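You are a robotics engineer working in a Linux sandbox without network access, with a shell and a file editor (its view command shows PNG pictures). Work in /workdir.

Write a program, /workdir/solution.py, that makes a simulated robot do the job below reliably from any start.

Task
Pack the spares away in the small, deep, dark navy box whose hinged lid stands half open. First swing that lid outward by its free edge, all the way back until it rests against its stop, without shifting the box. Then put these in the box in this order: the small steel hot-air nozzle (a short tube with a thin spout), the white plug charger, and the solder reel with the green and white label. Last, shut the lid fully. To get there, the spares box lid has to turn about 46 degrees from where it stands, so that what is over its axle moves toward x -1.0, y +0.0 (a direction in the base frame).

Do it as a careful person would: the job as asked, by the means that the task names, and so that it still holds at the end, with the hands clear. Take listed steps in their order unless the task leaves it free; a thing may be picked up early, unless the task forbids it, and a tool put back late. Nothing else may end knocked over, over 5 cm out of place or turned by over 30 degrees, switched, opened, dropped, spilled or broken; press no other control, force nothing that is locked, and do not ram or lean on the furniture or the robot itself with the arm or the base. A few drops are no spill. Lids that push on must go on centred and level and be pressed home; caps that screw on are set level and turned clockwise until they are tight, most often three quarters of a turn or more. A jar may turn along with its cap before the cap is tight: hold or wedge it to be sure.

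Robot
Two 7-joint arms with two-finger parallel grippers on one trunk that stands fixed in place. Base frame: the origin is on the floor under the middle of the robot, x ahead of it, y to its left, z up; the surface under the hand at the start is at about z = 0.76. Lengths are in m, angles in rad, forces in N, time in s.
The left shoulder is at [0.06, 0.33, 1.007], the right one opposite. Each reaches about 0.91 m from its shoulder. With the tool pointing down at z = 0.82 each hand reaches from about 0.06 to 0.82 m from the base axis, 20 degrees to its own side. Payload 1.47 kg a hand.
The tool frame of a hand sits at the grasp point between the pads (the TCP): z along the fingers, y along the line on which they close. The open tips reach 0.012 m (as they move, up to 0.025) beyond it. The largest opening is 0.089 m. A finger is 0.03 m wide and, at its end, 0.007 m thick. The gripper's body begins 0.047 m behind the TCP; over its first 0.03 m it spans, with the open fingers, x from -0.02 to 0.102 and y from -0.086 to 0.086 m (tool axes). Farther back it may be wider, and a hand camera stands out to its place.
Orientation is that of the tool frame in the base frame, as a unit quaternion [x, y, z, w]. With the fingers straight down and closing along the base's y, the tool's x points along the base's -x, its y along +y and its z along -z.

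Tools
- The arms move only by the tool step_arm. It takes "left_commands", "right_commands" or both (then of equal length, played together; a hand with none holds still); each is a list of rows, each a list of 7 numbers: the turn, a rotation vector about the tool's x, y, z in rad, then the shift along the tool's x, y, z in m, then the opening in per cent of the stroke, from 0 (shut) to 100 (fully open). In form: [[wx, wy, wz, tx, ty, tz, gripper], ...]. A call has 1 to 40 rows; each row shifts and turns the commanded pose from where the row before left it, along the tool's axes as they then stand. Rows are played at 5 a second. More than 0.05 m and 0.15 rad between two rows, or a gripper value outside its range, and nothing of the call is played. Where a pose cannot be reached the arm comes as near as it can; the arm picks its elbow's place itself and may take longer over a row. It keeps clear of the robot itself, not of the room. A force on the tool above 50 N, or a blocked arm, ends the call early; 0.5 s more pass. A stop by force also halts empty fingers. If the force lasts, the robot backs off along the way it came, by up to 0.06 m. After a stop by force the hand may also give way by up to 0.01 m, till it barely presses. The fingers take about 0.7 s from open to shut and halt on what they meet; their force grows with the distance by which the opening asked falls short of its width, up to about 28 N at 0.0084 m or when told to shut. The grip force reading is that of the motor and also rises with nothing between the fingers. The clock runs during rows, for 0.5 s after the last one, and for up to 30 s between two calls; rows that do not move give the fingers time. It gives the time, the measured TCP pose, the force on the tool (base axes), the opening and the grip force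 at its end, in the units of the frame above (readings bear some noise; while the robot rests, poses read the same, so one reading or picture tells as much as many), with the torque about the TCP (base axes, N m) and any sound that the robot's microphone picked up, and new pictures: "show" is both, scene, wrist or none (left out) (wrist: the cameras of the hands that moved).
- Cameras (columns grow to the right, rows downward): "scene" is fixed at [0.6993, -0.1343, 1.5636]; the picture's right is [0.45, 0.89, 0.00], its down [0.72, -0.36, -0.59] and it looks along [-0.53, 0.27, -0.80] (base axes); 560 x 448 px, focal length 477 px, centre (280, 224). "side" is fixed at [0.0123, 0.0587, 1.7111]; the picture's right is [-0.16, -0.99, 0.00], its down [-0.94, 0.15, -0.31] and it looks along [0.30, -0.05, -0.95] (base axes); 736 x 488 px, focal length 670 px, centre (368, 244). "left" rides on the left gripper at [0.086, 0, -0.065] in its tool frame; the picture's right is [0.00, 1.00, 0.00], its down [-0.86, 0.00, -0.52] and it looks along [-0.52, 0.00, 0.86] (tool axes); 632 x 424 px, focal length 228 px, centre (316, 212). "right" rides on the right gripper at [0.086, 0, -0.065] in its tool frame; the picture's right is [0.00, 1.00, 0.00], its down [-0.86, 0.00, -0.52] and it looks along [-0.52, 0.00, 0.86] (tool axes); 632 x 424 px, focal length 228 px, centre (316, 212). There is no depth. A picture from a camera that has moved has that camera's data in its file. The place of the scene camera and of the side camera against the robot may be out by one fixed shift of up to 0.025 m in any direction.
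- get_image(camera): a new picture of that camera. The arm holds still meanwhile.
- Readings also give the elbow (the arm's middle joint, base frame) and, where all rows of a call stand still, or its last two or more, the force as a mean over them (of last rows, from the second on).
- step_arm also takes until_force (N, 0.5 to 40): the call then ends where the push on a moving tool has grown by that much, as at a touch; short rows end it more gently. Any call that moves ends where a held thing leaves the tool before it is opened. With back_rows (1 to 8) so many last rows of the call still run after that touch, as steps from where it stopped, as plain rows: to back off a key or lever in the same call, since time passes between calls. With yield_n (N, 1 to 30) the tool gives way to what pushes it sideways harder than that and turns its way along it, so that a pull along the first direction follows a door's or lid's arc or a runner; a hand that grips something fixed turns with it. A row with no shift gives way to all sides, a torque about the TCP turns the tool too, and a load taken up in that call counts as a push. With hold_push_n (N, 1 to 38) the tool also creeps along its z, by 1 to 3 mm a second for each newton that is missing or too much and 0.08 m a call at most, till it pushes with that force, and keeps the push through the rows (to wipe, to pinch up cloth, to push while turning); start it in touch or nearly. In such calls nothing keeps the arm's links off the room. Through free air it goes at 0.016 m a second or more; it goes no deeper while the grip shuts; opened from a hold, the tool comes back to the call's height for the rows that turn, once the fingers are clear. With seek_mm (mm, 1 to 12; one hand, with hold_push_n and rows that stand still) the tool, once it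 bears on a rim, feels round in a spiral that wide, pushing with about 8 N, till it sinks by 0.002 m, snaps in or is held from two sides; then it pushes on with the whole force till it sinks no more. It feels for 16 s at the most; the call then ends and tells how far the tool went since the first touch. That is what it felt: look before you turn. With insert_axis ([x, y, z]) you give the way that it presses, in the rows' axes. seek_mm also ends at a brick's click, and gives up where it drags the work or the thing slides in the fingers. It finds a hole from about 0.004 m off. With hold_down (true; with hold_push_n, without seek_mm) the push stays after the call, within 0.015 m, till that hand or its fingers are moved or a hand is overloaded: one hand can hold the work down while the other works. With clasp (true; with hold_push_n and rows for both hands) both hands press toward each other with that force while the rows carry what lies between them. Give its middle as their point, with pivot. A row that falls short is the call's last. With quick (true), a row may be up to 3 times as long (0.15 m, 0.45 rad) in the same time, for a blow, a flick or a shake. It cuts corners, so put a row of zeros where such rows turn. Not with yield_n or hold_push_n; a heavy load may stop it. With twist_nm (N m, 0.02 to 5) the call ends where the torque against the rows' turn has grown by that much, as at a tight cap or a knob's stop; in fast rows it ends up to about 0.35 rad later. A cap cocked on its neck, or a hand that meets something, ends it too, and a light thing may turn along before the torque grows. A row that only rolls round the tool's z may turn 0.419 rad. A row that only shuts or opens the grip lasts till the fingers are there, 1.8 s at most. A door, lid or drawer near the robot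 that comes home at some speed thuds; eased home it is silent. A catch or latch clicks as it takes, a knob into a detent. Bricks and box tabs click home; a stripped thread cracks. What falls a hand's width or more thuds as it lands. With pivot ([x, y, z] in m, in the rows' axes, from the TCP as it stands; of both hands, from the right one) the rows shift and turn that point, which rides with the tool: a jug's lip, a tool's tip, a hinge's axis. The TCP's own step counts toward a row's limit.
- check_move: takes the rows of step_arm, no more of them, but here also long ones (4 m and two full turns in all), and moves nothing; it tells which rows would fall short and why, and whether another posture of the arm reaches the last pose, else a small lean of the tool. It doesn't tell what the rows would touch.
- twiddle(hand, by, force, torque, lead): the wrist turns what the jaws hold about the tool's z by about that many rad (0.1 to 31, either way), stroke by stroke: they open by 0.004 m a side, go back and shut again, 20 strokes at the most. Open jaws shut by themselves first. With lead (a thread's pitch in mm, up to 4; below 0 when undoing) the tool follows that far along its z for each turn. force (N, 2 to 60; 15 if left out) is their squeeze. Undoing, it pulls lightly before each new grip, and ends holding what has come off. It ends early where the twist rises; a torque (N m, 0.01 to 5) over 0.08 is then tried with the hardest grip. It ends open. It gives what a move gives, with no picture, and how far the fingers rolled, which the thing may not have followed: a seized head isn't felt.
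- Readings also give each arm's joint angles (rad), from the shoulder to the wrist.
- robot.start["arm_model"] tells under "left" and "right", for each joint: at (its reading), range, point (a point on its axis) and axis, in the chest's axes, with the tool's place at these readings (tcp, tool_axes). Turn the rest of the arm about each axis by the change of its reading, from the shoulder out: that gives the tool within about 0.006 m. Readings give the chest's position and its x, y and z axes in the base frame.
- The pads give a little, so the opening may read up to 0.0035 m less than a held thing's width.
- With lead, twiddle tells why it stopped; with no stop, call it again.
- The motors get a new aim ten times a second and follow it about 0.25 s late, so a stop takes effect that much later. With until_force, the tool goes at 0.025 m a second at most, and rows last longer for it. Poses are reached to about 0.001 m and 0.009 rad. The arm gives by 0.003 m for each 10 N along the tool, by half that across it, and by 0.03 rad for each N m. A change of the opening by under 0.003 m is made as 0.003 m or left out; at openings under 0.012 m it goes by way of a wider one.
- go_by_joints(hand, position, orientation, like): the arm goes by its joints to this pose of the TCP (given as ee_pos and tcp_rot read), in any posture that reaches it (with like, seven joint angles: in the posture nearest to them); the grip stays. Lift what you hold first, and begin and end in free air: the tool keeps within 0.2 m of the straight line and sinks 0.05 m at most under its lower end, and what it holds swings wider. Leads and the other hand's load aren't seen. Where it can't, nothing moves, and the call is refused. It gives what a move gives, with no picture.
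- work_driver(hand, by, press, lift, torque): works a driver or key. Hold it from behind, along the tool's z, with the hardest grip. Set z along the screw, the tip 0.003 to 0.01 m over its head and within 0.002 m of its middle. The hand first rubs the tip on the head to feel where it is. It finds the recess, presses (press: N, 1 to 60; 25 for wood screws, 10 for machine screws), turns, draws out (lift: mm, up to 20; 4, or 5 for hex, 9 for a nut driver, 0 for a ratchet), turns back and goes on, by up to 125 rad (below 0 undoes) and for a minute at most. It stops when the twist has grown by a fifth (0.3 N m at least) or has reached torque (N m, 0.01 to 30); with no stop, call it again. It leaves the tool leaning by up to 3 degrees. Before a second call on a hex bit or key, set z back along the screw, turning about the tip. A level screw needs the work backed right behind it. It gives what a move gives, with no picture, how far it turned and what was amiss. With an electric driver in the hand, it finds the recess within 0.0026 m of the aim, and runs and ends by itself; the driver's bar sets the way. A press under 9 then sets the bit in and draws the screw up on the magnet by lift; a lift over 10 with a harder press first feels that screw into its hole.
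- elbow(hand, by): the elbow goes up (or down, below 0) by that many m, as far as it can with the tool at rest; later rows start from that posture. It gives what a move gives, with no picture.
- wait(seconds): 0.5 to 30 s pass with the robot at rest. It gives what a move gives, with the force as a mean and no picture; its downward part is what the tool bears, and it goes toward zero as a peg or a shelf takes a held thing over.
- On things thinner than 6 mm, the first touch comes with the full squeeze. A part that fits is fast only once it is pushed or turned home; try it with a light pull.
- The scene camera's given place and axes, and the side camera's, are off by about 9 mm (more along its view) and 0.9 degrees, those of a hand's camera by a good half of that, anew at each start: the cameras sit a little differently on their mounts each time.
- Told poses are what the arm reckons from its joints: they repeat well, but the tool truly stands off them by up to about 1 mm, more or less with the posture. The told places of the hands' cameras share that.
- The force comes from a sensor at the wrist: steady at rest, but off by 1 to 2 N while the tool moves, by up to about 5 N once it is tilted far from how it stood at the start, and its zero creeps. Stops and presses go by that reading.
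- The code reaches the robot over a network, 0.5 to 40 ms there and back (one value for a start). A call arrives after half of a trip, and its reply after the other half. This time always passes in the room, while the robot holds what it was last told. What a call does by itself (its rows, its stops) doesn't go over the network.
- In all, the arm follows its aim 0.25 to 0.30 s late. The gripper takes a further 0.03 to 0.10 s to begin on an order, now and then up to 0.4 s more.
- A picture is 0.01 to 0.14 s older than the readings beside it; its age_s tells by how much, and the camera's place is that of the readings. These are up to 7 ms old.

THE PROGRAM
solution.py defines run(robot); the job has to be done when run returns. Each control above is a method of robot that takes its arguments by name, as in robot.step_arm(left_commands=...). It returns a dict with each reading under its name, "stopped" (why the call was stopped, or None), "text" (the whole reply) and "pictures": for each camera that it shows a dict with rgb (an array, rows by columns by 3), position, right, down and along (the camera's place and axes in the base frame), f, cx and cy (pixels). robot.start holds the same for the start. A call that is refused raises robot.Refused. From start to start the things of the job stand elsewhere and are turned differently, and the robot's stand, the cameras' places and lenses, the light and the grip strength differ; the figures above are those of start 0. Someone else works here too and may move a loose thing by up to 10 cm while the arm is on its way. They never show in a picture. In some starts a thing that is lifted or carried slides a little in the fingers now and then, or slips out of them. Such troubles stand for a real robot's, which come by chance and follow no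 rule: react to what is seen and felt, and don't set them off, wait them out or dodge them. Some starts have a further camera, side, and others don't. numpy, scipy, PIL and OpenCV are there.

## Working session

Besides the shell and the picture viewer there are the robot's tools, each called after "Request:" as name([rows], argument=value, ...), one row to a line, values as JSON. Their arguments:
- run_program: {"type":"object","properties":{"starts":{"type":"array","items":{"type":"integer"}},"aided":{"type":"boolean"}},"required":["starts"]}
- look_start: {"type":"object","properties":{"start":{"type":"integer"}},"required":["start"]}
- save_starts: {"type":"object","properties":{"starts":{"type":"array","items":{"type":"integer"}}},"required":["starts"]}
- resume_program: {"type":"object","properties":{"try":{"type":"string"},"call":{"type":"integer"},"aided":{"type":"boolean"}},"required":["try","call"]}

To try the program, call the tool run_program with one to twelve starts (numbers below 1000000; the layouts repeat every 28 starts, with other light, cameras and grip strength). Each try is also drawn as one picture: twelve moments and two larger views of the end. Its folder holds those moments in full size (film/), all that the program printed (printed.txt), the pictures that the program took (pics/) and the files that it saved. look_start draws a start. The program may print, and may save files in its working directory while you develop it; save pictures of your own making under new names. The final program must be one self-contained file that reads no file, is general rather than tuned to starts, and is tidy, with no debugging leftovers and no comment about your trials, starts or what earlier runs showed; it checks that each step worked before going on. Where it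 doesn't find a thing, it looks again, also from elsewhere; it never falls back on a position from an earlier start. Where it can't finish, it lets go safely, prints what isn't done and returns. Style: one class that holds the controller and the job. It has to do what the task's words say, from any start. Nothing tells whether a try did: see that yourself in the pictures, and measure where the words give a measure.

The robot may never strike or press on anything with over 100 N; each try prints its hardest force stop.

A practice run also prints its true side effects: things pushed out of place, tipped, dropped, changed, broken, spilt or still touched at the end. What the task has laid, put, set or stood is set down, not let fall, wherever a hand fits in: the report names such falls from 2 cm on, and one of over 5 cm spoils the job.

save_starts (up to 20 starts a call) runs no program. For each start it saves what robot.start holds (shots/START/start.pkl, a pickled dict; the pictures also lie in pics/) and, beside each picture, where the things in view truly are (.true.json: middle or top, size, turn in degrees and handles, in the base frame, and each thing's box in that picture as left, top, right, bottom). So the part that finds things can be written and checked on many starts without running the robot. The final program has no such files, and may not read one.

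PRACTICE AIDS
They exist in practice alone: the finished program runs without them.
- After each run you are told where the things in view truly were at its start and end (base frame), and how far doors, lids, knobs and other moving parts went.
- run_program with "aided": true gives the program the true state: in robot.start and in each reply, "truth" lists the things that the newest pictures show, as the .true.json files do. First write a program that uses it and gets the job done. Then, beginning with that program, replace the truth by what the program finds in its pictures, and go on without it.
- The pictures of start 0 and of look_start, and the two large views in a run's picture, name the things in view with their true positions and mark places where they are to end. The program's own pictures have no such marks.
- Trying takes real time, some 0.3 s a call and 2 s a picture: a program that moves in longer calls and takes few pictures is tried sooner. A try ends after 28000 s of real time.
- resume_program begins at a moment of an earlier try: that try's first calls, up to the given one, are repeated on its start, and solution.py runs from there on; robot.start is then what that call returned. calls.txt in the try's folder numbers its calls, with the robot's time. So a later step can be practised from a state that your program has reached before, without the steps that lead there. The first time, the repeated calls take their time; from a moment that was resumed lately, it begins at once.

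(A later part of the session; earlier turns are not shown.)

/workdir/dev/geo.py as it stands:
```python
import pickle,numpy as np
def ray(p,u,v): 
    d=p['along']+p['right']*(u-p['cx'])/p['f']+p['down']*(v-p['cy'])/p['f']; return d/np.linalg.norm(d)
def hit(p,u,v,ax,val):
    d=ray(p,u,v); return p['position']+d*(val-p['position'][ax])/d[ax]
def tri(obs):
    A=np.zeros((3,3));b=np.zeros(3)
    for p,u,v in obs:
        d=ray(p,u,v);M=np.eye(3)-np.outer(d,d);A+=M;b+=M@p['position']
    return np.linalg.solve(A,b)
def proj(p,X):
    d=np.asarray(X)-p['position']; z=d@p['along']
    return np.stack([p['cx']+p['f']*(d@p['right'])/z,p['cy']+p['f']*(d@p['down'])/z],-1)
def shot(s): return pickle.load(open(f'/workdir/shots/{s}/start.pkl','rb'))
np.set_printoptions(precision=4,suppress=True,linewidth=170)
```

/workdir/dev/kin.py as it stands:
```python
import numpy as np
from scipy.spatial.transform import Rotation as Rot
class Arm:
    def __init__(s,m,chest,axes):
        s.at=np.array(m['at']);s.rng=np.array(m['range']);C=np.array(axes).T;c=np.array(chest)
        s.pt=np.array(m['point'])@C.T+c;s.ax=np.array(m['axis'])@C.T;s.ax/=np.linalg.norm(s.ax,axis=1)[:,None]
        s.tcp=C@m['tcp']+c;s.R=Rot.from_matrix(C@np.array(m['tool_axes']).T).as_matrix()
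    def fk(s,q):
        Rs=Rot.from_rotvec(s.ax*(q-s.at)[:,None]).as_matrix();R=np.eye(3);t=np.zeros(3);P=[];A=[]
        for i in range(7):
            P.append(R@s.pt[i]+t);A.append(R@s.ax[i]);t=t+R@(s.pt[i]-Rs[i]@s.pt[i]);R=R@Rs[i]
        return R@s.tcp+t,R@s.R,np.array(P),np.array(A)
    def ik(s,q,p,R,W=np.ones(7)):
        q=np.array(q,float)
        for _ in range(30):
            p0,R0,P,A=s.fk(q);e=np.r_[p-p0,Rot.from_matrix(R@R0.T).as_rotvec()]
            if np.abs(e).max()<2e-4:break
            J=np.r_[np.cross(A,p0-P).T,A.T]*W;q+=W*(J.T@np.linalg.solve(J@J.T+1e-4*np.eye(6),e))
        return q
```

```bash
cd /workdir
cd dev; cat >> geo.py <<'E'
import glob,json,cv2
def log(s,run='*'): return pickle.load(open(sorted(glob.glob(f'/workdir/runs/{run}_start{s}/log.pkl'))[-1],'rb'))
def truth(s):
    T={}
    for f in glob.glob(f'/workdir/shots/{s%28}/pics/*.true.json'):
        for t in json.load(open(f))['things']: T[t['name']]=t
    return T
def show(ims,cols,gamma=1,path='/tmp/m.png'):
    ims=[(np.dstack([i]*3) if i.ndim==2 else i) for i in ims]; ims=[i.astype('uint8')*255 if i.dtype==bool else np.clip(i,0,255).astype('uint8') for i in ims]
    h=max(i.shape[0] for i in ims); w=max(i.shape[1] for i in ims); ims=[np.pad(i,((0,h-i.shape[0]),(0,w-i.shape[1]),(0,0))) for i in ims]
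    while len(ims)%cols: ims.append(ims[0]*0)
    m=np.vstack([np.hstack(ims[i:i+cols]) for i in range(0,len(ims),cols)]); cv2.imwrite(path,(255*(m[...,::-1]/255.)**gamma).astype('uint8'))
E
python3 -c "
from geo import *
show([v['pic']['rgb'] for v in log(3)[:6]],3)"
```

```text
(no output)
```

View /tmp/m.png

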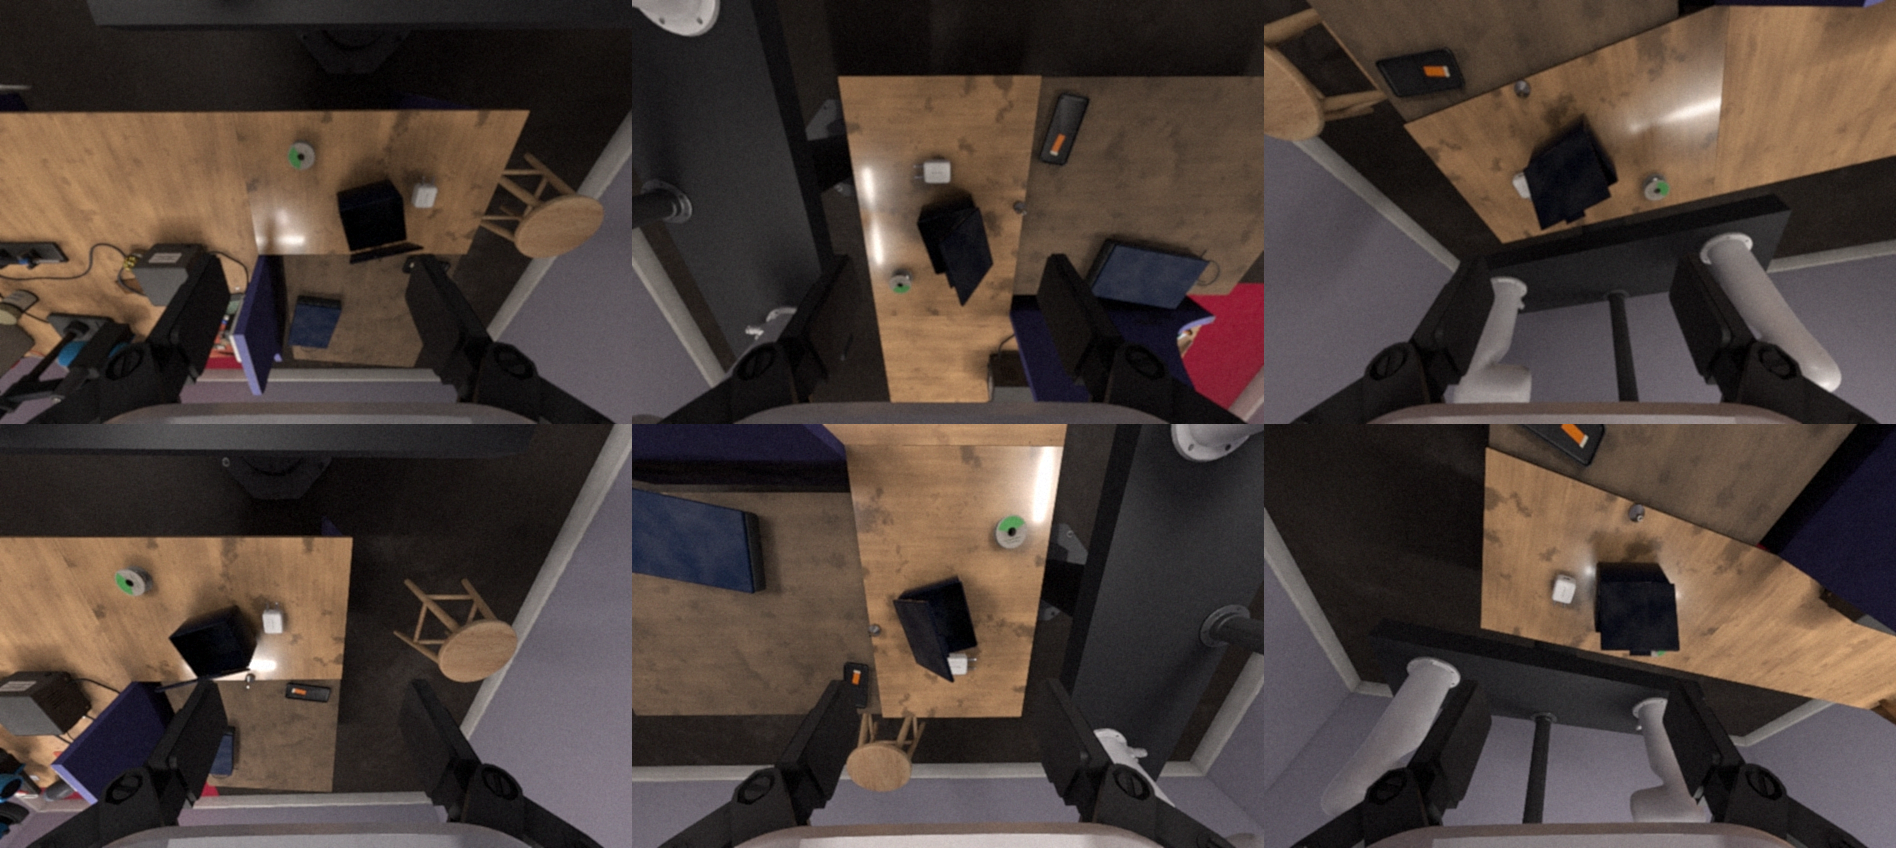

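```bash
cd /workdir/dev; cat > vis.py <<'E'
import itertools
from types import SimpleNamespace
import cv2
import numpy as np
from scipy.optimize import least_squares
from scipy.spatial.transform import Rotation
from scipy import ndimage

BENCH_Z = 0.76
SIDE = {"left": 1, "right": -1}
AREA = (0.10, 0.90, -0.45, 0.40)

def rotation(v): return Rotation.from_rotvec(v).as_matrix()

def make_view(picture, hand):
    rgb = picture["rgb"].astype(np.float32)
    view = SimpleNamespace(hand=hand, rgb=rgb, f=picture["f"], centre=np.array([picture["cx"], picture["cy"]]) - 0.5,
        told_eye=np.array(picture["position"], float),
        told_axes=Rotation.from_matrix(np.c_[picture["right"], picture["down"], picture["along"]]).as_matrix())
    set_mount(view, np.zeros(6))
    return view

def set_mount(view, mount):
    view.eye = view.told_eye + view.told_axes @ mount[:3]
    view.axes = view.told_axes @ rotation(mount[3:])

def project(view, points):
    local = (points - view.eye) @ view.axes
    return view.centre + view.f * local[..., :2] / np.maximum(local[..., 2:], 1e-3)

def cast(view, pixels, z):
    flat = (pixels - view.centre) / view.f
    rays = np.concatenate([flat, np.ones_like(flat[..., :1])], -1) @ view.axes.T
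    return view.eye + rays * (z - view.eye[2]) / rays[..., 2:]

def sample(image, pixels, outside=np.nan):
    shape = pixels.shape[:-1]
    flat = pixels.reshape(-1, 2).astype(np.float32)
    n=len(flat)
    flat = np.pad(flat, ((0, -n % 1024), (0, 0))).reshape(-1, 1024, 2)
    out = cv2.remap(image, flat, None, cv2.INTER_LINEAR, borderMode=cv2.BORDER_CONSTANT, borderValue=(outside,) * 4)
    return out.reshape(-1, *image.shape[2:])[:n].reshape(*shape, *image.shape[2:])

def grid(area, cell, z):
    x, y = np.meshgrid(np.arange(area[0], area[1], cell), np.arange(area[2], area[3], cell), indexing="ij")
    return np.dstack([x, y, np.full_like(x, z)])

def blur(im, s): return cv2.GaussianBlur(im, (0, 0), s)

def match_bench(views, reach, z):
    cell, half = 0.0015, 12
    plane = grid(AREA, cell, z)
    maps, usable = [], []
    for view in views:
        top = sample(view.rgb, project(view, plane), 0)
        smooth = blur(top, 1.5)
        wood = (smooth[..., 0] > 1.25 * smooth[..., 2]) & (smooth[..., 0] > 60) & (smooth[..., 0] > 1.1 * smooth[..., 1])
        wood &= np.linalg.norm(plane - view.eye, axis=2) < 0.62
        grey = np.log(top[..., 0] + top[..., 1] + 10)
        maps.append(blur(grey, 1.0) - blur(grey, 6))
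        usable.append(cv2.erode(wood.astype(np.uint8), np.ones((2 * half + 5,) * 2, np.uint8), borderValue=0))
    matches = []
    for a, b in itertools.combinations(range(len(views)), 2):
        both = usable[a] & usable[b]
        m = half + reach + 1
        both[:m] = both[-m:] = both[:, :m] = both[:, -m:] = 0
        corners = cv2.goodFeaturesToTrack(maps[a], 60, 0.03, 12, mask=both, blockSize=15)
        pairs = []
        for j, i in ([] if corners is None else corners[:, 0].astype(int)):
            patch = maps[a][i - half:i + half + 1, j - half:j + half + 1]
            w = half + reach
            score = cv2.matchTemplate(maps[b][i - w:i + w + 1, j - w:j + w + 1], patch, cv2.TM_CCOEFF_NORMED)
            di, dj = np.unravel_index(score.argmax(), score.shape)
            if score.max() < 0.7 or not (0 < di < 2 * reach and 0 < dj < 2 * reach):
                continue
            shift = np.array([di + vertex(*score[di - 1:di + 2, dj]), dj + vertex(*score[di, dj - 1:dj + 2]), reach]) - reach
            pairs.append([project(views[a], plane[i, j]), project(views[b], plane[i, j] + cell * shift)])
        if pairs:
            matches.append((a, b, np.array(pairs)))
    return matches

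def vertex(a, b, c): return 0.5 * (a - c) / (a - 2 * b + c - 1e-12)

def calibrate(views, zs=0.001):
    spread = np.r_[np.tile([0.004] * 3 + [0.008] * 3, 2), zs]
    x = np.zeros(13)
    def misses(x):
        for view in views:
            set_mount(view, (x * spread)[:6] if view.hand == "left" else (x * spread)[6:12])
        z = BENCH_Z + x[12] * spread[12]
        return np.concatenate([(cast(views[a], p[:, 0], z) - cast(views[b], p[:, 1], z))[:, :2] for a, b, p in matches])
    for reach, scale in ((18, 0.002), (4, 0.0007)):
        matches = match_bench(views, reach, BENCH_Z + x[12] * spread[12])
        def cost(x):
            m = misses(x) / scale
            return np.r_[(0.3 * m / (1 + (m ** 2).sum(1, keepdims=True)) ** 0.4).ravel(), x]
        x = least_squares(cost, x).x
        miss = np.linalg.norm(misses(x), axis=1)
    return x * spread, miss
E
cat > t_cal.py <<'E'
from geo import *; from vis import *; import time
for s in range(12):
    L=log(s,'005'); V=[make_view(v['pic'],v['hand']) for v in L]; t=time.time()
    x,miss=calibrate(V,0.003)
    print(s,len(miss),'med %.2f in %.2f'%(np.median(miss)*1000,(miss<.002).mean()),np.round(x*1000,1),'%.1fs'%(time.time()-t))
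E
python3 t_cal.py
```

```text
0 917 med 0.58 in 0.86 [-4.7 -3.4 -1.7  7.   4.4  0.7 -4.7 -1.7  1.  -0.2  6.   3.1 -3.2] 1.2s
1 1108 med 0.80 in 0.95 [ -0.    3.4 -10.3  -3.2  -2.8  -6.9  -3.4  -0.9  -5.9  -8.7  -5.7  -3.6   1.2] 1.1s
2 1048 med 1.48 in 0.62 [ -0.7  -0.6  -8.3  -3.6  -0.3   1.7  -1.7  -0.3  -5.7  -4.5  -5.2 -10.6  -1.4] 1.9s
3 1221 med 1.00 in 0.86 [ 1.3  2.4 -3.5 -1.7 10.6  4.8  0.9  2.8 -2.4 -2.4 -5.9  7.5  1.3] 1.2s
4 1246 med 0.46 in 0.93 [  5.3  -0.9  -6.2  -1.9  -1.3  -3.7  -2.1   2.1   3.7 -12.1  -0.8  -5.9  -1.7] 1.1s
5 1057 med 0.38 in 0.97 [  1.4  -1.4  -4.4  -1.7 -17.   -4.   -3.1  -2.1   2.4 -11.6   0.9   3.3   1.3] 1.0s
6 1015 med 0.68 in 0.89 [  5.9   0.3   2.5   7.6  -5.6  -6.7  -1.5   5.5 -10.5  -1.3   0.2  -3.    3.6] 1.1s
7 1170 med 1.16 in 0.85 [-4.1  1.5  0.8 -5.9 -0.4  2.8 -1.4  4.6  6.8  6.4  5.7  5.   2.6] 1.2s
8 983 med 0.79 in 0.89 [ 3.9 -2.2  3.  -3.6  7.2  0.3 -1.4 -1.8  0.9  1.9  3.6 -1.8 -0.3] 1.1s
9 1065 med 0.78 in 0.88 [ 1.4  3.3 -0.   3.6 -1.9 -9.7 -1.3  3.5 -8.1  3.2  4.9 -6.7 -3.1] 1.0s
10 1090 med 0.43 in 0.95 [ 2.2  4.5 -5.5 -2.  15.9  7.3 -3.6  2.4 -4.2 -8.5 -1.6 -4.3  0. ] 1.1s
11 1102 med 0.49 in 0.92 [-1.4 -3.   0.9  3.8 -4.  -5.3  2.3  0.3 -2.6  3.9 -8.2 -5.7 -1.1] 1.0s
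```

```bash
cd /workdir/dev; cat > t_cal2.py <<'E'
from geo import *; from vis import *; import time
def cast2(v,px,z,k):
    flat=(px-v.centre-k[2:4])/(v.f*(1+k[0])); flat=flat*(1+k[1]*(flat**2).sum(1,keepdims=True))
    rays=np.c_[flat,np.ones(len(flat))]@v.axes.T
    return v.eye+rays*(z-v.eye[2])/rays[:,2:]
for s in range(12):
    L=log(s,'005'); V=[make_view(v['pic'],v['hand']) for v in L]
    x0,miss=calibrate(V,0.003); M=match_bench(V,4,.76+x0[12])
    print(s,V[0].f,V[3].f,'base %.2f'%(np.median(miss)*1000))
    for name,ks in (('k1',[1e-9,.05,1e-9,1e-9]),('f+k1',[.02,.05,1e-9,1e-9]),('all',[.02,.05,3,3])):
        sp=np.r_[np.tile([.004]*3+[.008]*3+ks,2),.003]
        def ms(x):
            x=x*sp;K={}
            for v in V:
                m=x[:10] if v.hand=='left' else x[10:20]; set_mount(v,m[:6]); v.k=m[6:]
            return np.concatenate([(cast2(V[a],p[:,0],.76+x[20],V[a].k)-cast2(V[b],p[:,1],.76+x[20],V[b].k))[:,:2] for a,b,p in M])
        def cost(x):
            m=ms(x)/.0007; return np.r_[(0.3*m/(1+(m**2).sum(1,keepdims=True))**.4).ravel(),x]
        x=least_squares(cost,np.zeros(21)).x; m=np.linalg.norm(ms(x),axis=1); x=x*sp
        print('   %5s %.2f'%(name,np.median(m)*1000),np.round(x[6:10],3),np.round(x[16:20],3),'z %.1f'%(x[20]*1000))
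E
python3 t_cal2.py
```

```text
0 227.5 227.5 base 0.58
      k1 0.57 [ 0.    -0.001  0.    -0.   ] [ 0.    -0.001  0.     0.   ] z -3.2
    f+k1 0.56 [-0.003 -0.001  0.    -0.   ] [-0.001 -0.     0.     0.   ] z -3.2
     all 0.57 [-0.002 -0.001  0.146  0.255] [-0.001 -0.001  0.313  0.195] z -3.3
1 227.5 227.5 base 0.80
      k1 0.80 [ 0.     0.005 -0.    -0.   ] [-0.    -0.002  0.     0.   ] z 1.6
    f+k1 0.82 [-0.009  0.005 -0.     0.   ] [-0.006 -0.002  0.     0.   ] z 1.7
     all 0.75 [-0.012  0.002 -1.402 -1.575] [-0.008 -0.003 -0.328 -0.883] z 1.8
2 227.5 227.5 base 1.48
      k1 1.38 [-0. -0. -0.  0.] [ 0.    -0.001  0.     0.   ] z -1.1
    f+k1 1.27 [-0.009  0.001 -0.     0.   ] [-0.015 -0.003  0.     0.   ] z -0.4
     all 1.24 [-0.012  0.     0.286 -1.894] [-0.016 -0.002 -0.401 -0.478] z 0.0
3 227.5 227.5 base 1.00
      k1 1.01 [ 0.    -0.002 -0.    -0.   ] [0.    0.001 0.    0.   ] z 1.2
    f+k1 1.01 [-0.005 -0.002 -0.    -0.   ] [-0.001  0.001  0.     0.   ] z 1.2
     all 0.97 [-0.006 -0.002 -0.277 -0.893] [-0.002  0.002 -0.999 -0.941] z 1.6
4 227.5 227.5 base 0.46
      k1 0.46 [-0.     0.002  0.    -0.   ] [ 0.    -0.002  0.     0.   ] z -1.7
    f+k1 0.46 [-0.004  0.002  0.     0.   ] [-0.    -0.002  0.     0.   ] z -1.7
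     all 0.46 [-0.006  0.001 -0.214 -0.937] [ 0.    -0.001 -0.085  0.122] z -1.6
5 227.5 227.5 base 0.38
      k1 0.37 [-0.  0.  0.  0.] [ 0.    -0.001  0.     0.   ] z 1.4
    f+k1 0.38 [-0.003  0.    -0.    -0.   ] [-0.001 -0.     0.     0.   ] z 1.4
     all 0.35 [-0.007  0.002  0.85  -1.142] [-0.001 -0.001  0.395 -0.179] z 1.8
6 227.5 227.5 base 0.68
      k1 0.68 [ 0.    -0.001  0.    -0.   ] [0.    0.003 0.    0.   ] z 3.7
    f+k1 0.72 [ 0.004 -0.001 -0.     0.   ] [-0.005  0.003  0.     0.   ] z 3.7
     all 0.61 [ 0.007 -0.    -0.735  1.134] [-0.01   0.002 -1.25  -2.271] z 3.8
7 227.5 227.5 base 1.16
      k1 1.16 [-0.    -0.001 -0.    -0.   ] [ 0. -0.  0.  0.] z 2.5
    f+k1 1.19 [ 0.001 -0.002  0.    -0.   ] [ 0.008 -0.     0.     0.   ] z 2.5
     all 1.19 [ 0.001 -0.     0.918 -0.095] [ 0.009 -0.001  0.686  0.839] z 2.4
8 227.5 227.5 base 0.79
      k1 0.78 [ 0. -0. -0.  0.] [ 0.    -0.002  0.     0.   ] z -0.4
    f+k1 0.77 [ 0.002 -0.     0.    -0.   ] [ 0.004 -0.003  0.     0.   ] z -0.4
     all 0.76 [ 0.002 -0.001 -0.44  -0.211] [ 0.002 -0.002 -0.326 -0.381] z -0.3
9 227.5 227.5 base 0.78
      k1 0.81 [-0.     0.002  0.    -0.   ] [0.    0.003 0.    0.   ] z -2.7
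    f+k1 0.79 [0.002 0.002 0.    0.   ] [0.001 0.003 0.    0.   ] z -2.7
     all 0.72 [ 0.003  0.002 -0.534  0.255] [-0.005  0.002 -0.402 -2.404] z -2.1
10 227.5 227.5 base 0.43
      k1 0.40 [-0. -0.  0. -0.] [-0.    -0.002  0.     0.   ] z 0.0
    f+k1 0.41 [-0.004 -0.     0.     0.   ] [-0.004 -0.001  0.     0.   ] z -0.1
     all 0.41 [-0.008 -0.002 -0.872 -1.499] [-0.007 -0.002 -0.11  -0.874] z 0.2
11 227.5 227.5 base 0.49
      k1 0.48 [ 0.    -0.002 -0.    -0.   ] [ 0. -0.  0.  0.] z -1.1
    f+k1 0.48 [-0.002 -0.001  0.    -0.   ] [-0.003  0.     0.     0.   ] z -1.1
     all 0.47 [-0.001 -0.     0.784  0.26 ] [-0.002  0.001 -0.123  0.339] z -1.2
```

```bash
cd /workdir/dev; cat > t_cal3.py <<'E'
from geo import *; from vis import *; import time
for s in (2,3,7):
    L=log(s,'005'); V=[make_view(v['pic'],v['hand']) for v in L]
    x0,miss=calibrate(V,0.0003); M=match_bench(V,5,.76+x0[12])
    sp=np.r_[np.tile([.004]*3+[.008]*3,2),np.tile([.001]*3+[.002]*3,8)]
    def ms(x):
        x=x*sp
        for i,v in enumerate(V): set_mount(v,(x[:6] if v.hand=='left' else x[6:12])+x[12+6*i:18+6*i])
        return np.concatenate([(cast(V[a],p[:,0],.76)-cast(V[b],p[:,1],.76))[:,:2] for a,b,p in M])
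    def cost(x):
        m=ms(x)/.0007; return np.r_[(0.3*m/(1+(m**2).sum(1,keepdims=True))**.4).ravel(),x]
    x=least_squares(cost,np.zeros(len(sp))).x; m=np.linalg.norm(ms(x),axis=1); x=x*sp
    print(s,'%.2f -> %.2f'%(np.median(miss)*1e3,np.median(m)*1000),np.round(x[:12]*1e3,1))
    for i,v in enumerate(V): print('   ',v.hand,L[i]['pic']['age_s'],np.round(v.told_axes@x[12+6*i:15+6*i]*1e3,1),np.round(v.told_axes@x[15+6*i:18+6*i]*1e3,1), np.round(L[i]['R'].T@(v.told_eye-L[i]['tcp']),4))
E
python3 t_cal3.py
```

```text
2 1.42 -> 0.41 [ -1.1  -0.8  -8.5  -5.3  -1.    3.1  -1.4   0.4  -5.8  -4.5  -5.  -10.8]
    right 0.108 [ 0.4  0.2 -0.4] [-0.7 -0.3  0.6] [ 0.0866 -0.0005 -0.0641]
    right 0.106 [-0.   0.2  0.3] [-0.5  0.  -1. ] [ 0.0857 -0.0002 -0.0644]
    right 0.1 [0.6 0.5 0.3] [ 0.7 -0.4  0.2] [ 0.0864  0.0007 -0.0641]
    left 0.109 [ 0.2  0.1 -0.5] [ 2.3 -0.2 -0.2] [ 0.0864 -0.     -0.0646]
    left 0.09 [-0.8 -0.1  0.2] [ 0.1  1.2 -0.8] [ 0.0865  0.0001 -0.0648]
    left 0.116 [ 0.1 -0.1  0.1] [1.5 0.6 1.9] [ 0.0862 -0.0004 -0.0645]
    left 0.111 [-0.3 -1.1  0.6] [-2.3  0.1 -1.6] [ 0.0864 -0.0002 -0.0647]
    right 0.113 [-0.1  0.4  0. ] [0.8 0.3 0.4] [ 0.0865 -0.0009 -0.064 ]
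3 1.03 -> 0.70 [ 0.6  1.6 -1.9 -1.7 11.6  4.4  0.6  2.8 -0.3 -0.6 -5.   6.2]
    right 0.135 [0.3 0.  0.5] [ 0.  -0.7  0.5] [ 0.0865 -0.0002 -0.0645]
    right 0.113 [ 0.2 -0.2 -0.1] [-0.7  0.1 -0.2] [ 0.0858 -0.0004 -0.0646]
    right 0.124 [ 0.4  0.2 -0.2] [-0.4 -1.1 -0.5] [ 0.0863  0.0003 -0.0643]
    left 0.121 [-0.1 -0.1 -0.1] [ 0.5 -0.1 -0.5] [ 0.0863 -0.0001 -0.0648]
    left 0.132 [-0.4  0.1  0.1] [0.3 0.4 0.9] [ 0.0862  0.0002 -0.0648]
    left 0.121 [-0.2  0.   0.2] [ 0.1 -0.2  0.1] [ 0.0862 -0.0001 -0.0648]
    left 0.141 [-0.2 -0.2 -0. ] [ 0.1  0.1 -0.4] [ 0.0865  0.0004 -0.0647]
    right 0.114 [ 0.   0.1 -0.2] [-0.1  0.1 -0.3] [ 0.0869 -0.0006 -0.0644]
7 1.25 -> 0.39 [-3.5  1.4  1.4 -3.8 -0.9  3.4 -1.1  3.4  7.4  6.   4.8  3.6]
    right 0.09 [ 0.3 -0.1  0.1] [-0.2 -0.3 -0.1] [ 0.0859  0.0002 -0.0643]
    right 0.112 [-0.4 -0.2 -0.3] [ 0.1  1.  -0. ] [ 0.0868  0.0003 -0.0643]
    right 0.11 [-0.6 -0.5 -0.5] [-1.5  0.7 -0. ] [ 0.0868 -0.0006 -0.0645]
    left 0.092 [ 0.2  0.1 -0.2] [ 0.7 -0.2 -0.7] [ 0.086 -0.    -0.065]
    left 0.107 [0.5 0.2 0.1] [ 0.3 -0.7  0.1] [ 0.0865 -0.0003 -0.0647]
    left 0.094 [ 0.2  0.4 -0.1] [ 0.8 -0.5  0.9] [ 0.0865  0.0002 -0.0652]
    left 0.112 [0.1 0.4 0.1] [ 0.5 -0.4 -0.5] [ 0.0861 -0.0001 -0.0645]
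    right 0.112 [-0.4 -0.3  0.4] [-0.1  0.8  0.6] [ 0.0859  0.0001 -0.0643]
```

```bash
cd /workdir/dev; python3 - <<'E'
import re
s=open('vis.py').read()
s=s[:s.index('def calibrate')]
s+='''def calibrate(views):
    spread = np.array([[0.004] * 3 + [0.008] * 3] * 2 + [[0.0005] * 3 + [0.001] * 3] * len(views))
    def misses(x):
        errors = x.reshape(-1, 6) * spread
        for view, own in zip(views, errors[2:]):
            set_mount(view, errors[int(view.hand == "right")] + own)
        return np.concatenate([(cast(views[a], p[:, 0], BENCH_Z) - cast(views[b], p[:, 1], BENCH_Z))[:, :2] for a, b, p in matches])
    def cost(x):
        m = misses(x) / scale
        return np.r_[(0.7 * m / (1 + (m ** 2).sum(1, keepdims=True)) ** 0.4).ravel(), x]
    x = np.zeros(spread.size)
    for reach, scale in ((18, 0.002), (4, 0.0007)):
        matches = match_bench(views, reach, BENCH_Z)
        x = least_squares(cost, x, ftol=1e-4).x
        miss = np.linalg.norm(misses(x), axis=1)
    return dict(zip(SIDE, x.reshape(-1, 6) * spread)), miss

D = dict(ha=0.05, hb=0.055, h=0.074, c=0.003, l0=0.0, l1=0.1, t0=0.001, t1=0.007, lb=0.055, tab=0.108, tw=0.016, tt0=0.001, tt1=0.005)

def slab(x0, x1, half, z0, z1, chamfer=0.0):
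    c = chamfer
    ring = [(x, s * y) for s in (1, -1) for x, y in ((x0, half - c), (x0 + c, half), (x1 - c, half), (x1, half - c))]
    return np.array([(x, y, z) for z in (z0, z1) for x, y in ring])

def box_frames(box):
    x, y, heading, angle = box[:4]
    axes = rotation([0, 0, heading]); foot = np.array([x, y, BENCH_Z])
    return (foot, axes), (foot + axes @ [-0.05, 0, 0.074], axes @ rotation([0, -angle, 0]))

def box_parts(box, d=D):
    (foot, axes), (hinge, lid) = box_frames(box)
    return [foot + slab(-d['ha'], d['ha'], d['hb'], 0, d['h'], d['c']) @ axes.T,
            hinge + slab(d['l0'], d['l1'], d['lb'], d['t0'], d['t1'], d['c']) @ lid.T,
            hinge + slab(d['l1'], d['tab'], d['tw'], d['tt0'], d['tt1']) @ lid.T]

def finger_outline(gap):
    swing = np.arcsin((gap / 2 - 0.009) / 0.055)
    tip = 0.055 * np.cos(swing) - 0.030
    knuckle = [(0.035 + 0.056 * np.sin(swing + 0.47), -0.091 + 0.056 * np.cos(swing + 0.47))]
    return np.array([(gap / 2 + y, tip - z) for y, z in ((0, 0), (0.007, 0), (0.013, 0.009), (0.013, 0.041), (0.029, 0.0565))] + knuckle)

def finger_mask(view, tcp, axes, gap):
    mask = np.zeros(view.rgb.shape[:2], np.uint8)
    o = finger_outline(gap); tip=o[0,1]
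    for part in (list(o[:4]) + [(gap / 2, tip - 0.041)], list(o[3:]) + [(gap / 2, tip - 0.041), (0.01, -0.06)]):
        for side in (1, -1):
            corners = np.array([(x, side * y, z) for y, z in part for x in (-0.016, 0.016)])
            cv2.fillConvexPoly(mask, cv2.convexHull(project(view, tcp + corners @ axes.T).astype(np.int32)), 1)
    mask[int(project(view, tcp + axes @ [0, 0, -0.04])[1]):] = 1
    return cv2.dilate(mask, np.ones((9, 9), np.uint8))

def outline(view, parts, spacing=3):
    """Points along the seen outline of convex parts: (corner a, corner b, share of b), outward normals"""
    flat = [project(view, p).astype(np.float32) for p in parts]
    hulls = [cv2.convexHull(f, returnPoints=False)[:, 0] for f in flat]
    cover = []
    for f, h in zip(flat, hulls):
        m = np.zeros(view.rgb.shape[:2], np.uint8); cv2.fillConvexPoly(m, np.round(f[h] * 8).astype(np.int32), 1, shift=3); cover.append(m)
    W, N = [], []; first = np.cumsum([0] + [len(p) for p in parts])
    for k, (f, h) in enumerate(zip(flat, hulls)):
        others = sum((c for i, c in enumerate(cover) if i != k), view.hidden)
        for a, b in zip(h, np.roll(h, -1)):
            edge = f[b] - f[a]; length = np.linalg.norm(edge)
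            if length < 0.3 or length > 2000: continue
            n = max(1, int(length / spacing))
            t = (np.arange(n) + 0.5) / n
            normal = np.array([edge[1], -edge[0]]) / length
            px = f[a] + t[:, None] * edge
            t = t[(sample(others, px + 3 * normal, 1) == 0) & (sample(others, px, 1) == 0)]
            w = np.zeros((len(t), first[-1])); w[:, first[k] + a] = 1 - t; w[:, first[k] + b] = t
            W.append(w); N.append(np.tile(normal, (len(t), 1)))
    return np.concatenate(W), np.concatenate(N)

def dark_edges(view, pixels, normals, reach):
    steps = np.arange(-reach - 2, reach + 2.1, 0.5)
    profile = sample(view.red, pixels[:, None] + steps[:, None] * normals[:, None])
    profile = np.nan_to_num(profile)
    inner, outer = profile[:, :-8], profile[:, 8:]
    slope = profile[:, 5:-3] - profile[:, 3:-5]
    strength = np.where((inner < 0.55 * outer) & (inner < 75) & (outer - inner > 20), slope / (outer+10), 0)
    best = (strength * np.exp(-0.3 * (steps[4:-4] / reach) ** 2)).argmax(1); rows = np.arange(len(best))
    found = (strength[rows, best] > 0.08) & (best > 0) & (best < slope.shape[1] - 1)
    best = np.clip(best, 1, slope.shape[1] - 2)
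    window = profile[rows[:, None], best[:, None] + np.arange(9)]
    share = (window[:, -1:] - window) / (window[:, -1:] - window[:, :1] + 1e-6)
    offset = steps[best] + 0.5 * (np.clip(share, 0, 1).sum(1) - 0.5)
    return pixels + offset[:, None] * normals, found

def fit_box(views, guess, reaches=(10, 5, 3), dims=None):
    x = np.array(guess, float)
    for reach in reaches:
        parts = box_parts(x); corners = np.concatenate(parts); obs = []; total = 0
        for view in views:
            W, N = outline(view, parts)
            if not len(W): continue
            seen, found = dark_edges(view, project(view, W @ corners), N, reach)
            obs.append((view, W[found], N[found], seen[found])); total += len(W)
        def misses(x):
            corners = np.concatenate(box_parts(x))
            return np.concatenate([((project(v, W @ corners) - seen) * N).sum(1) for v, W, N, seen in obs])
        x = least_squares(misses, x, loss="cauchy", f_scale=reach / 5, x_scale=[0.001, 0.001, 0.02, 0.01]).x
    return x, (np.abs(misses(x)) < 1).sum() / total, obs

def seen_dark(views, points):
    """1 where every view that shows a point shows it dark"""
    values = np.array([sample(v.light, project(v, points)) for v in views])
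    return 1 - np.nan_to_num(values).max(0)

def search_box(views):
    cell = 0.005
    plane = grid(AREA, cell, BENCH_Z + 0.01)
    dark = seen_dark(views, plane)
    wood = np.nan_to_num([sample(v.wood, project(v, plane)) for v in views]).max(0)
    r = np.hypot(*np.mgrid[-20:21, -20:21]) * cell
    disc, ring = (r < 0.05) * 1.0, (r > 0.075) * (r < 0.09) * 1.0
    score = cv2.filter2D(dark, -1, disc / disc.sum()) ** 2 * cv2.filter2D(wood, -1, ring / ring.sum())
    i = np.unravel_index(score.argmax(), score.shape)
    centre = plane[i]
    shifts = grid((-0.02, 0.021, -0.02, 0.021), 0.005, 0).reshape(-1, 1, 3)
    cands = []
    for angle in np.radians([2, 30, 54, 78, 100]):
        for heading in np.radians(np.arange(0, 360, 10)):
            pts = np.concatenate([p + 0.1 * (p.mean(0) - p) for p in box_parts([*centre[:2], heading, angle])[:2]])
            s = seen_dark(views, pts + shifts).mean(1)
            cands.append((s.max(), [*(centre + shifts[s.argmax(), 0])[:2], heading, angle]))
    cands.sort(key=lambda c: -c[0])
    return score.max(), cands

def prep(view, tcp, axes, gap):
    view.hidden = finger_mask(view, tcp, axes, gap)
    view.red = blur(view.rgb[..., 0], 0.6)
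    s = blur(view.rgb, 1.0)
    view.light = np.clip((s[..., 0] - 45) / 30, 0, 1)
    view.wood = ((s[..., 0] > 1.25 * s[..., 2]) & (s[..., 0] > 60) & (s[..., 0] > 1.1 * s[..., 1])).astype(np.float32)
    return view
'''
open('vis.py','w').write(s)
E
cat > t_box.py <<'E'
from geo import *; from vis import *; import time
def load(s,run):
    L=log(s,run); V=[prep(make_view(v['pic'],v['hand']),v['tcp'],v['R'],v['gap']) for v in L]; return L,V
def tbox(s):
    T=truth(s); b=T['navy spares box']; a=T['spares box lid']['axis']
    return np.array([*b['centre'][:2],np.radians(b['yaw']-90),np.radians(53.8)])
def wrap(a): return (a+np.pi)%(2*np.pi)-np.pi
if __name__=='__main__':
  out={}
  for s in range(12):
    L,V=load(s,'005'); t=time.time(); m,miss=calibrate(V); t1=time.time()
    sc,c=search_box(V); t2=time.time(); fits=[fit_box(V,g) for _,g in c[:6]]; x,q,_=max(fits,key=lambda f:f[1]); e=x-tbox(s)
    print(s,'cal %.2f'%(np.median(miss)*1e3),'sc %.2f'%sc,np.round([f[1] for f in fits],2),'err',np.round(e[:2]*1e3,1),np.round(np.degrees(wrap(e[2:])),1),'t %.1f %.1f %.1f'%(t1-t,t2-t1,time.time()-t2))
    out[s]=(m,[(v.eye,v.axes) for v in V],x)
  pickle.dump(out,open('cal005.pkl','wb'))
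E
python3 t_box.py
```

```text
0 cal 0.46 sc 0.99 [0.53 0.39 0.22 0.34 0.33 0.34] err [0.2 1.4] [-1.  -0.3] t 1.8 0.2 0.5
1 cal 0.32 sc 0.98 [0.27 0.28 0.43 0.2  0.32 0.27] err [-0.1  2.1] [-0.5 -0.6] t 1.4 0.2 0.6
2 cal 0.35 sc 0.98 [0.46 0.28 0.26 0.29 0.28 0.3 ] err [ 1.9 -0.2] [ 0.2 -1. ] t 1.6 0.2 0.6
3 cal 0.65 sc 0.99 [0.34 0.28 0.32 0.32 0.19 0.32] err [ 1.8 -0.5] [ -0.1 -66.7] t 1.5 0.2 0.5
4 cal 0.28 sc 0.88 [0.38 0.36 0.38 0.34 0.37 0.13] err [ 5.7 -5.6] [ 90.2 -58.1] t 1.4 0.2 0.5
5 cal 0.25 sc 0.99 [0.3  0.38 0.38 0.2  0.22 0.24] err [ 0.6 -0.2] [-0.2  0. ] t 1.4 0.2 0.6
6 cal 0.24 sc 0.99 [0.31 0.45 0.32 0.46 0.25 0.34] err [-1.7  2. ] [ 1.1 -1. ] t 1.6 0.2 0.6
7 cal 0.35 sc 0.98 [0.34 0.3  0.51 0.24 0.52 0.26] err [1.5 0.6] [ 0.5 -0.9] t 1.6 0.2 0.6
8 cal 0.48 sc 0.99 [0.3  0.27 0.45 0.45 0.29 0.24] err [1.5 0.4] [-0.1 -0.9] t 1.6 0.2 0.6
9 cal 0.37 sc 1.00 [0.23 0.33 0.39 0.33 0.31 0.31] err [-1.1  4.6] [0.8 1.9] t 1.5 0.2 0.7
10 cal 0.25 sc 0.99 [0.2  0.43 0.12 0.11 0.13 0.27] err [-1.3 -0.6] [ 0.  -1.2] t 1.5 0.2 0.6
11 cal 0.32 sc 0.79 [0.46 0.33 0.4  0.36 0.33 0.39] err [-1.9  0.6] [ 1.  -0.7] t 1.6 0.2 0.5
```

```bash
cd /workdir/dev; cat > t_dims.py <<'E'
from t_box import *; import vis
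from scipy.spatial.transform import Rotation as Rot
cal=pickle.load(open('cal005.pkl','rb'))
sets=[]
for s in range(12):
    L,V=load(s,'005')
    for v,(e,a) in zip(V,cal[s][1]): v.eye,v.axes=e,a
    sets.append([V,tbox(s)])
def close(names,run,gap):
    V=[]
    for n in names:
        p=pickle.load(open(f'../runs/{run}_start0/{n}.pkl','rb'))['pictures']['right']; v=make_view(p,'right')
        R=v.told_axes@np.array([[0,1,0],[-.856,0,-.517],[-.517,0,.856]]); tcp=v.told_eye-R@[.0863,0,-.0645]
        prep(v,tcp,R,gap); set_mount(v,cal[0][0]['right']); V.append(v)
    return V
sets[0][0]+=close(['b0','b1'],'004',0)+close(['a0','a1','a2'],'003',.0887)
sets.append([close(['b2','b3'],'004',0),np.array([.335,.061,np.radians(3),np.radians(99.8)])])
keys=list(D); d=np.array([D[k] for k in keys]); X=np.array([s[1] for s in sets]); X0=X.copy()
for reach in (6,4,3,3):
    obs=[];tot=0
    for k,(V,_) in enumerate(sets):
        parts=box_parts(X[k],dict(zip(keys,d))); c=np.concatenate(parts)
        for v in V:
            W,N=outline(v,parts); seen,f=dark_edges(v,project(v,W@c),N,reach); obs.append((k,v,W[f],N[f],seen[f])); tot+=len(W)
    def ms(z):
        dd=dict(zip(keys,z[:len(d)])); Y=X0.copy(); Y[:,:3]+=z[len(d):].reshape(-1,3)
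        C=[np.concatenate(box_parts(y,dd)) for y in Y]
        return np.concatenate([((project(v,W@C[k])-seen)*N).sum(1) for k,v,W,N,seen in obs]+[z[len(d):]*np.tile([2000,2000,100],len(sets))])
    z=least_squares(ms,np.r_[d,(X-X0)[:,:3].ravel()],loss='cauchy',f_scale=reach/5,x_scale=.001).x; d=z[:len(d)]; X=X0.copy(); X[:,:3]+=z[len(d):].reshape(-1,3)
    r=ms(z); print(reach,'found %.2f in %.2f med %.2f'%(len(r)/tot,(abs(r)<1).sum()/tot,np.median(abs(r))),{k:float(round(v*1e3,1)) for k,v in zip(keys,d)})
print(np.round((X-X0)[:,:2]*1e3,1).T)
ims=[]
for k,i in ((0,8),(0,9),(0,10),(0,11),(12,0),(12,1)):
    v=sets[k][0][i]; parts=box_parts(X[k],dict(zip(keys,d))); W,N=outline(v,parts); px=project(v,W@np.concatenate(parts)); seen,f=dark_edges(v,px,N,3)
    c=np.maximum(px.mean(0).astype(int)-105,0); im=cv2.resize(v.rgb[c[1]:c[1]+210,c[0]:c[0]+210],None,fx=3,fy=3,interpolation=cv2.INTER_CUBIC); im=255*(np.clip(im,0,255)/255)**.6
    for p,g in zip(px,f): cv2.circle(im,tuple(np.round((p-c+.5)*3-.5).astype(int)),1,(0,255,0) if g else (255,0,0),-1)
    ims.append(im)
show(ims,3)
E
python3 t_dims.py
```

```text
6 found 0.91 in 0.75 med 0.36 {'ha': 47.7, 'hb': 53.2, 'h': 74.9, 'c': 1.3, 'l0': 1.3, 'l1': 98.8, 't0': 1.8, 't1': 6.1, 'lb': 53.9, 'tab': 106.2, 'tw': 14.4, 'tt0': 1.7, 'tt1': 4.7}
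4 found 0.90 in 0.76 med 0.33 {'ha': 47.8, 'hb': 53.2, 'h': 74.8, 'c': 1.3, 'l0': 1.4, 'l1': 98.8, 't0': 1.8, 't1': 6.0, 'lb': 54.0, 'tab': 106.2, 'tw': 14.4, 'tt0': 1.6, 'tt1': 4.8}
3 found 0.88 in 0.76 med 0.31 {'ha': 48.0, 'hb': 53.2, 'h': 74.7, 'c': 1.4, 'l0': 1.5, 'l1': 98.8, 't0': 1.6, 't1': 5.9, 'lb': 54.0, 'tab': 106.3, 'tw': 14.4, 'tt0': 1.5, 'tt1': 4.7}
3 found 0.88 in 0.76 med 0.31 {'ha': 47.9, 'hb': 53.2, 'h': 74.6, 'c': 1.4, 'l0': 1.4, 'l1': 98.8, 't0': 1.6, 't1': 6.0, 'lb': 54.0, 'tab': 106.3, 'tw': 14.4, 'tt0': 1.5, 'tt1': 4.7}
[[-0.5 -0.6 -0.1 -1.3  0.1 -0.5  0.2 -0.1 -0.1  0.1  0.4 -0.2  1. ]
 [ 0.2  0.4 -1.1  0.1 -0.5  0.9  0.8 -0.4 -0.3  0.9  1.1  0.5  0.4]]
```

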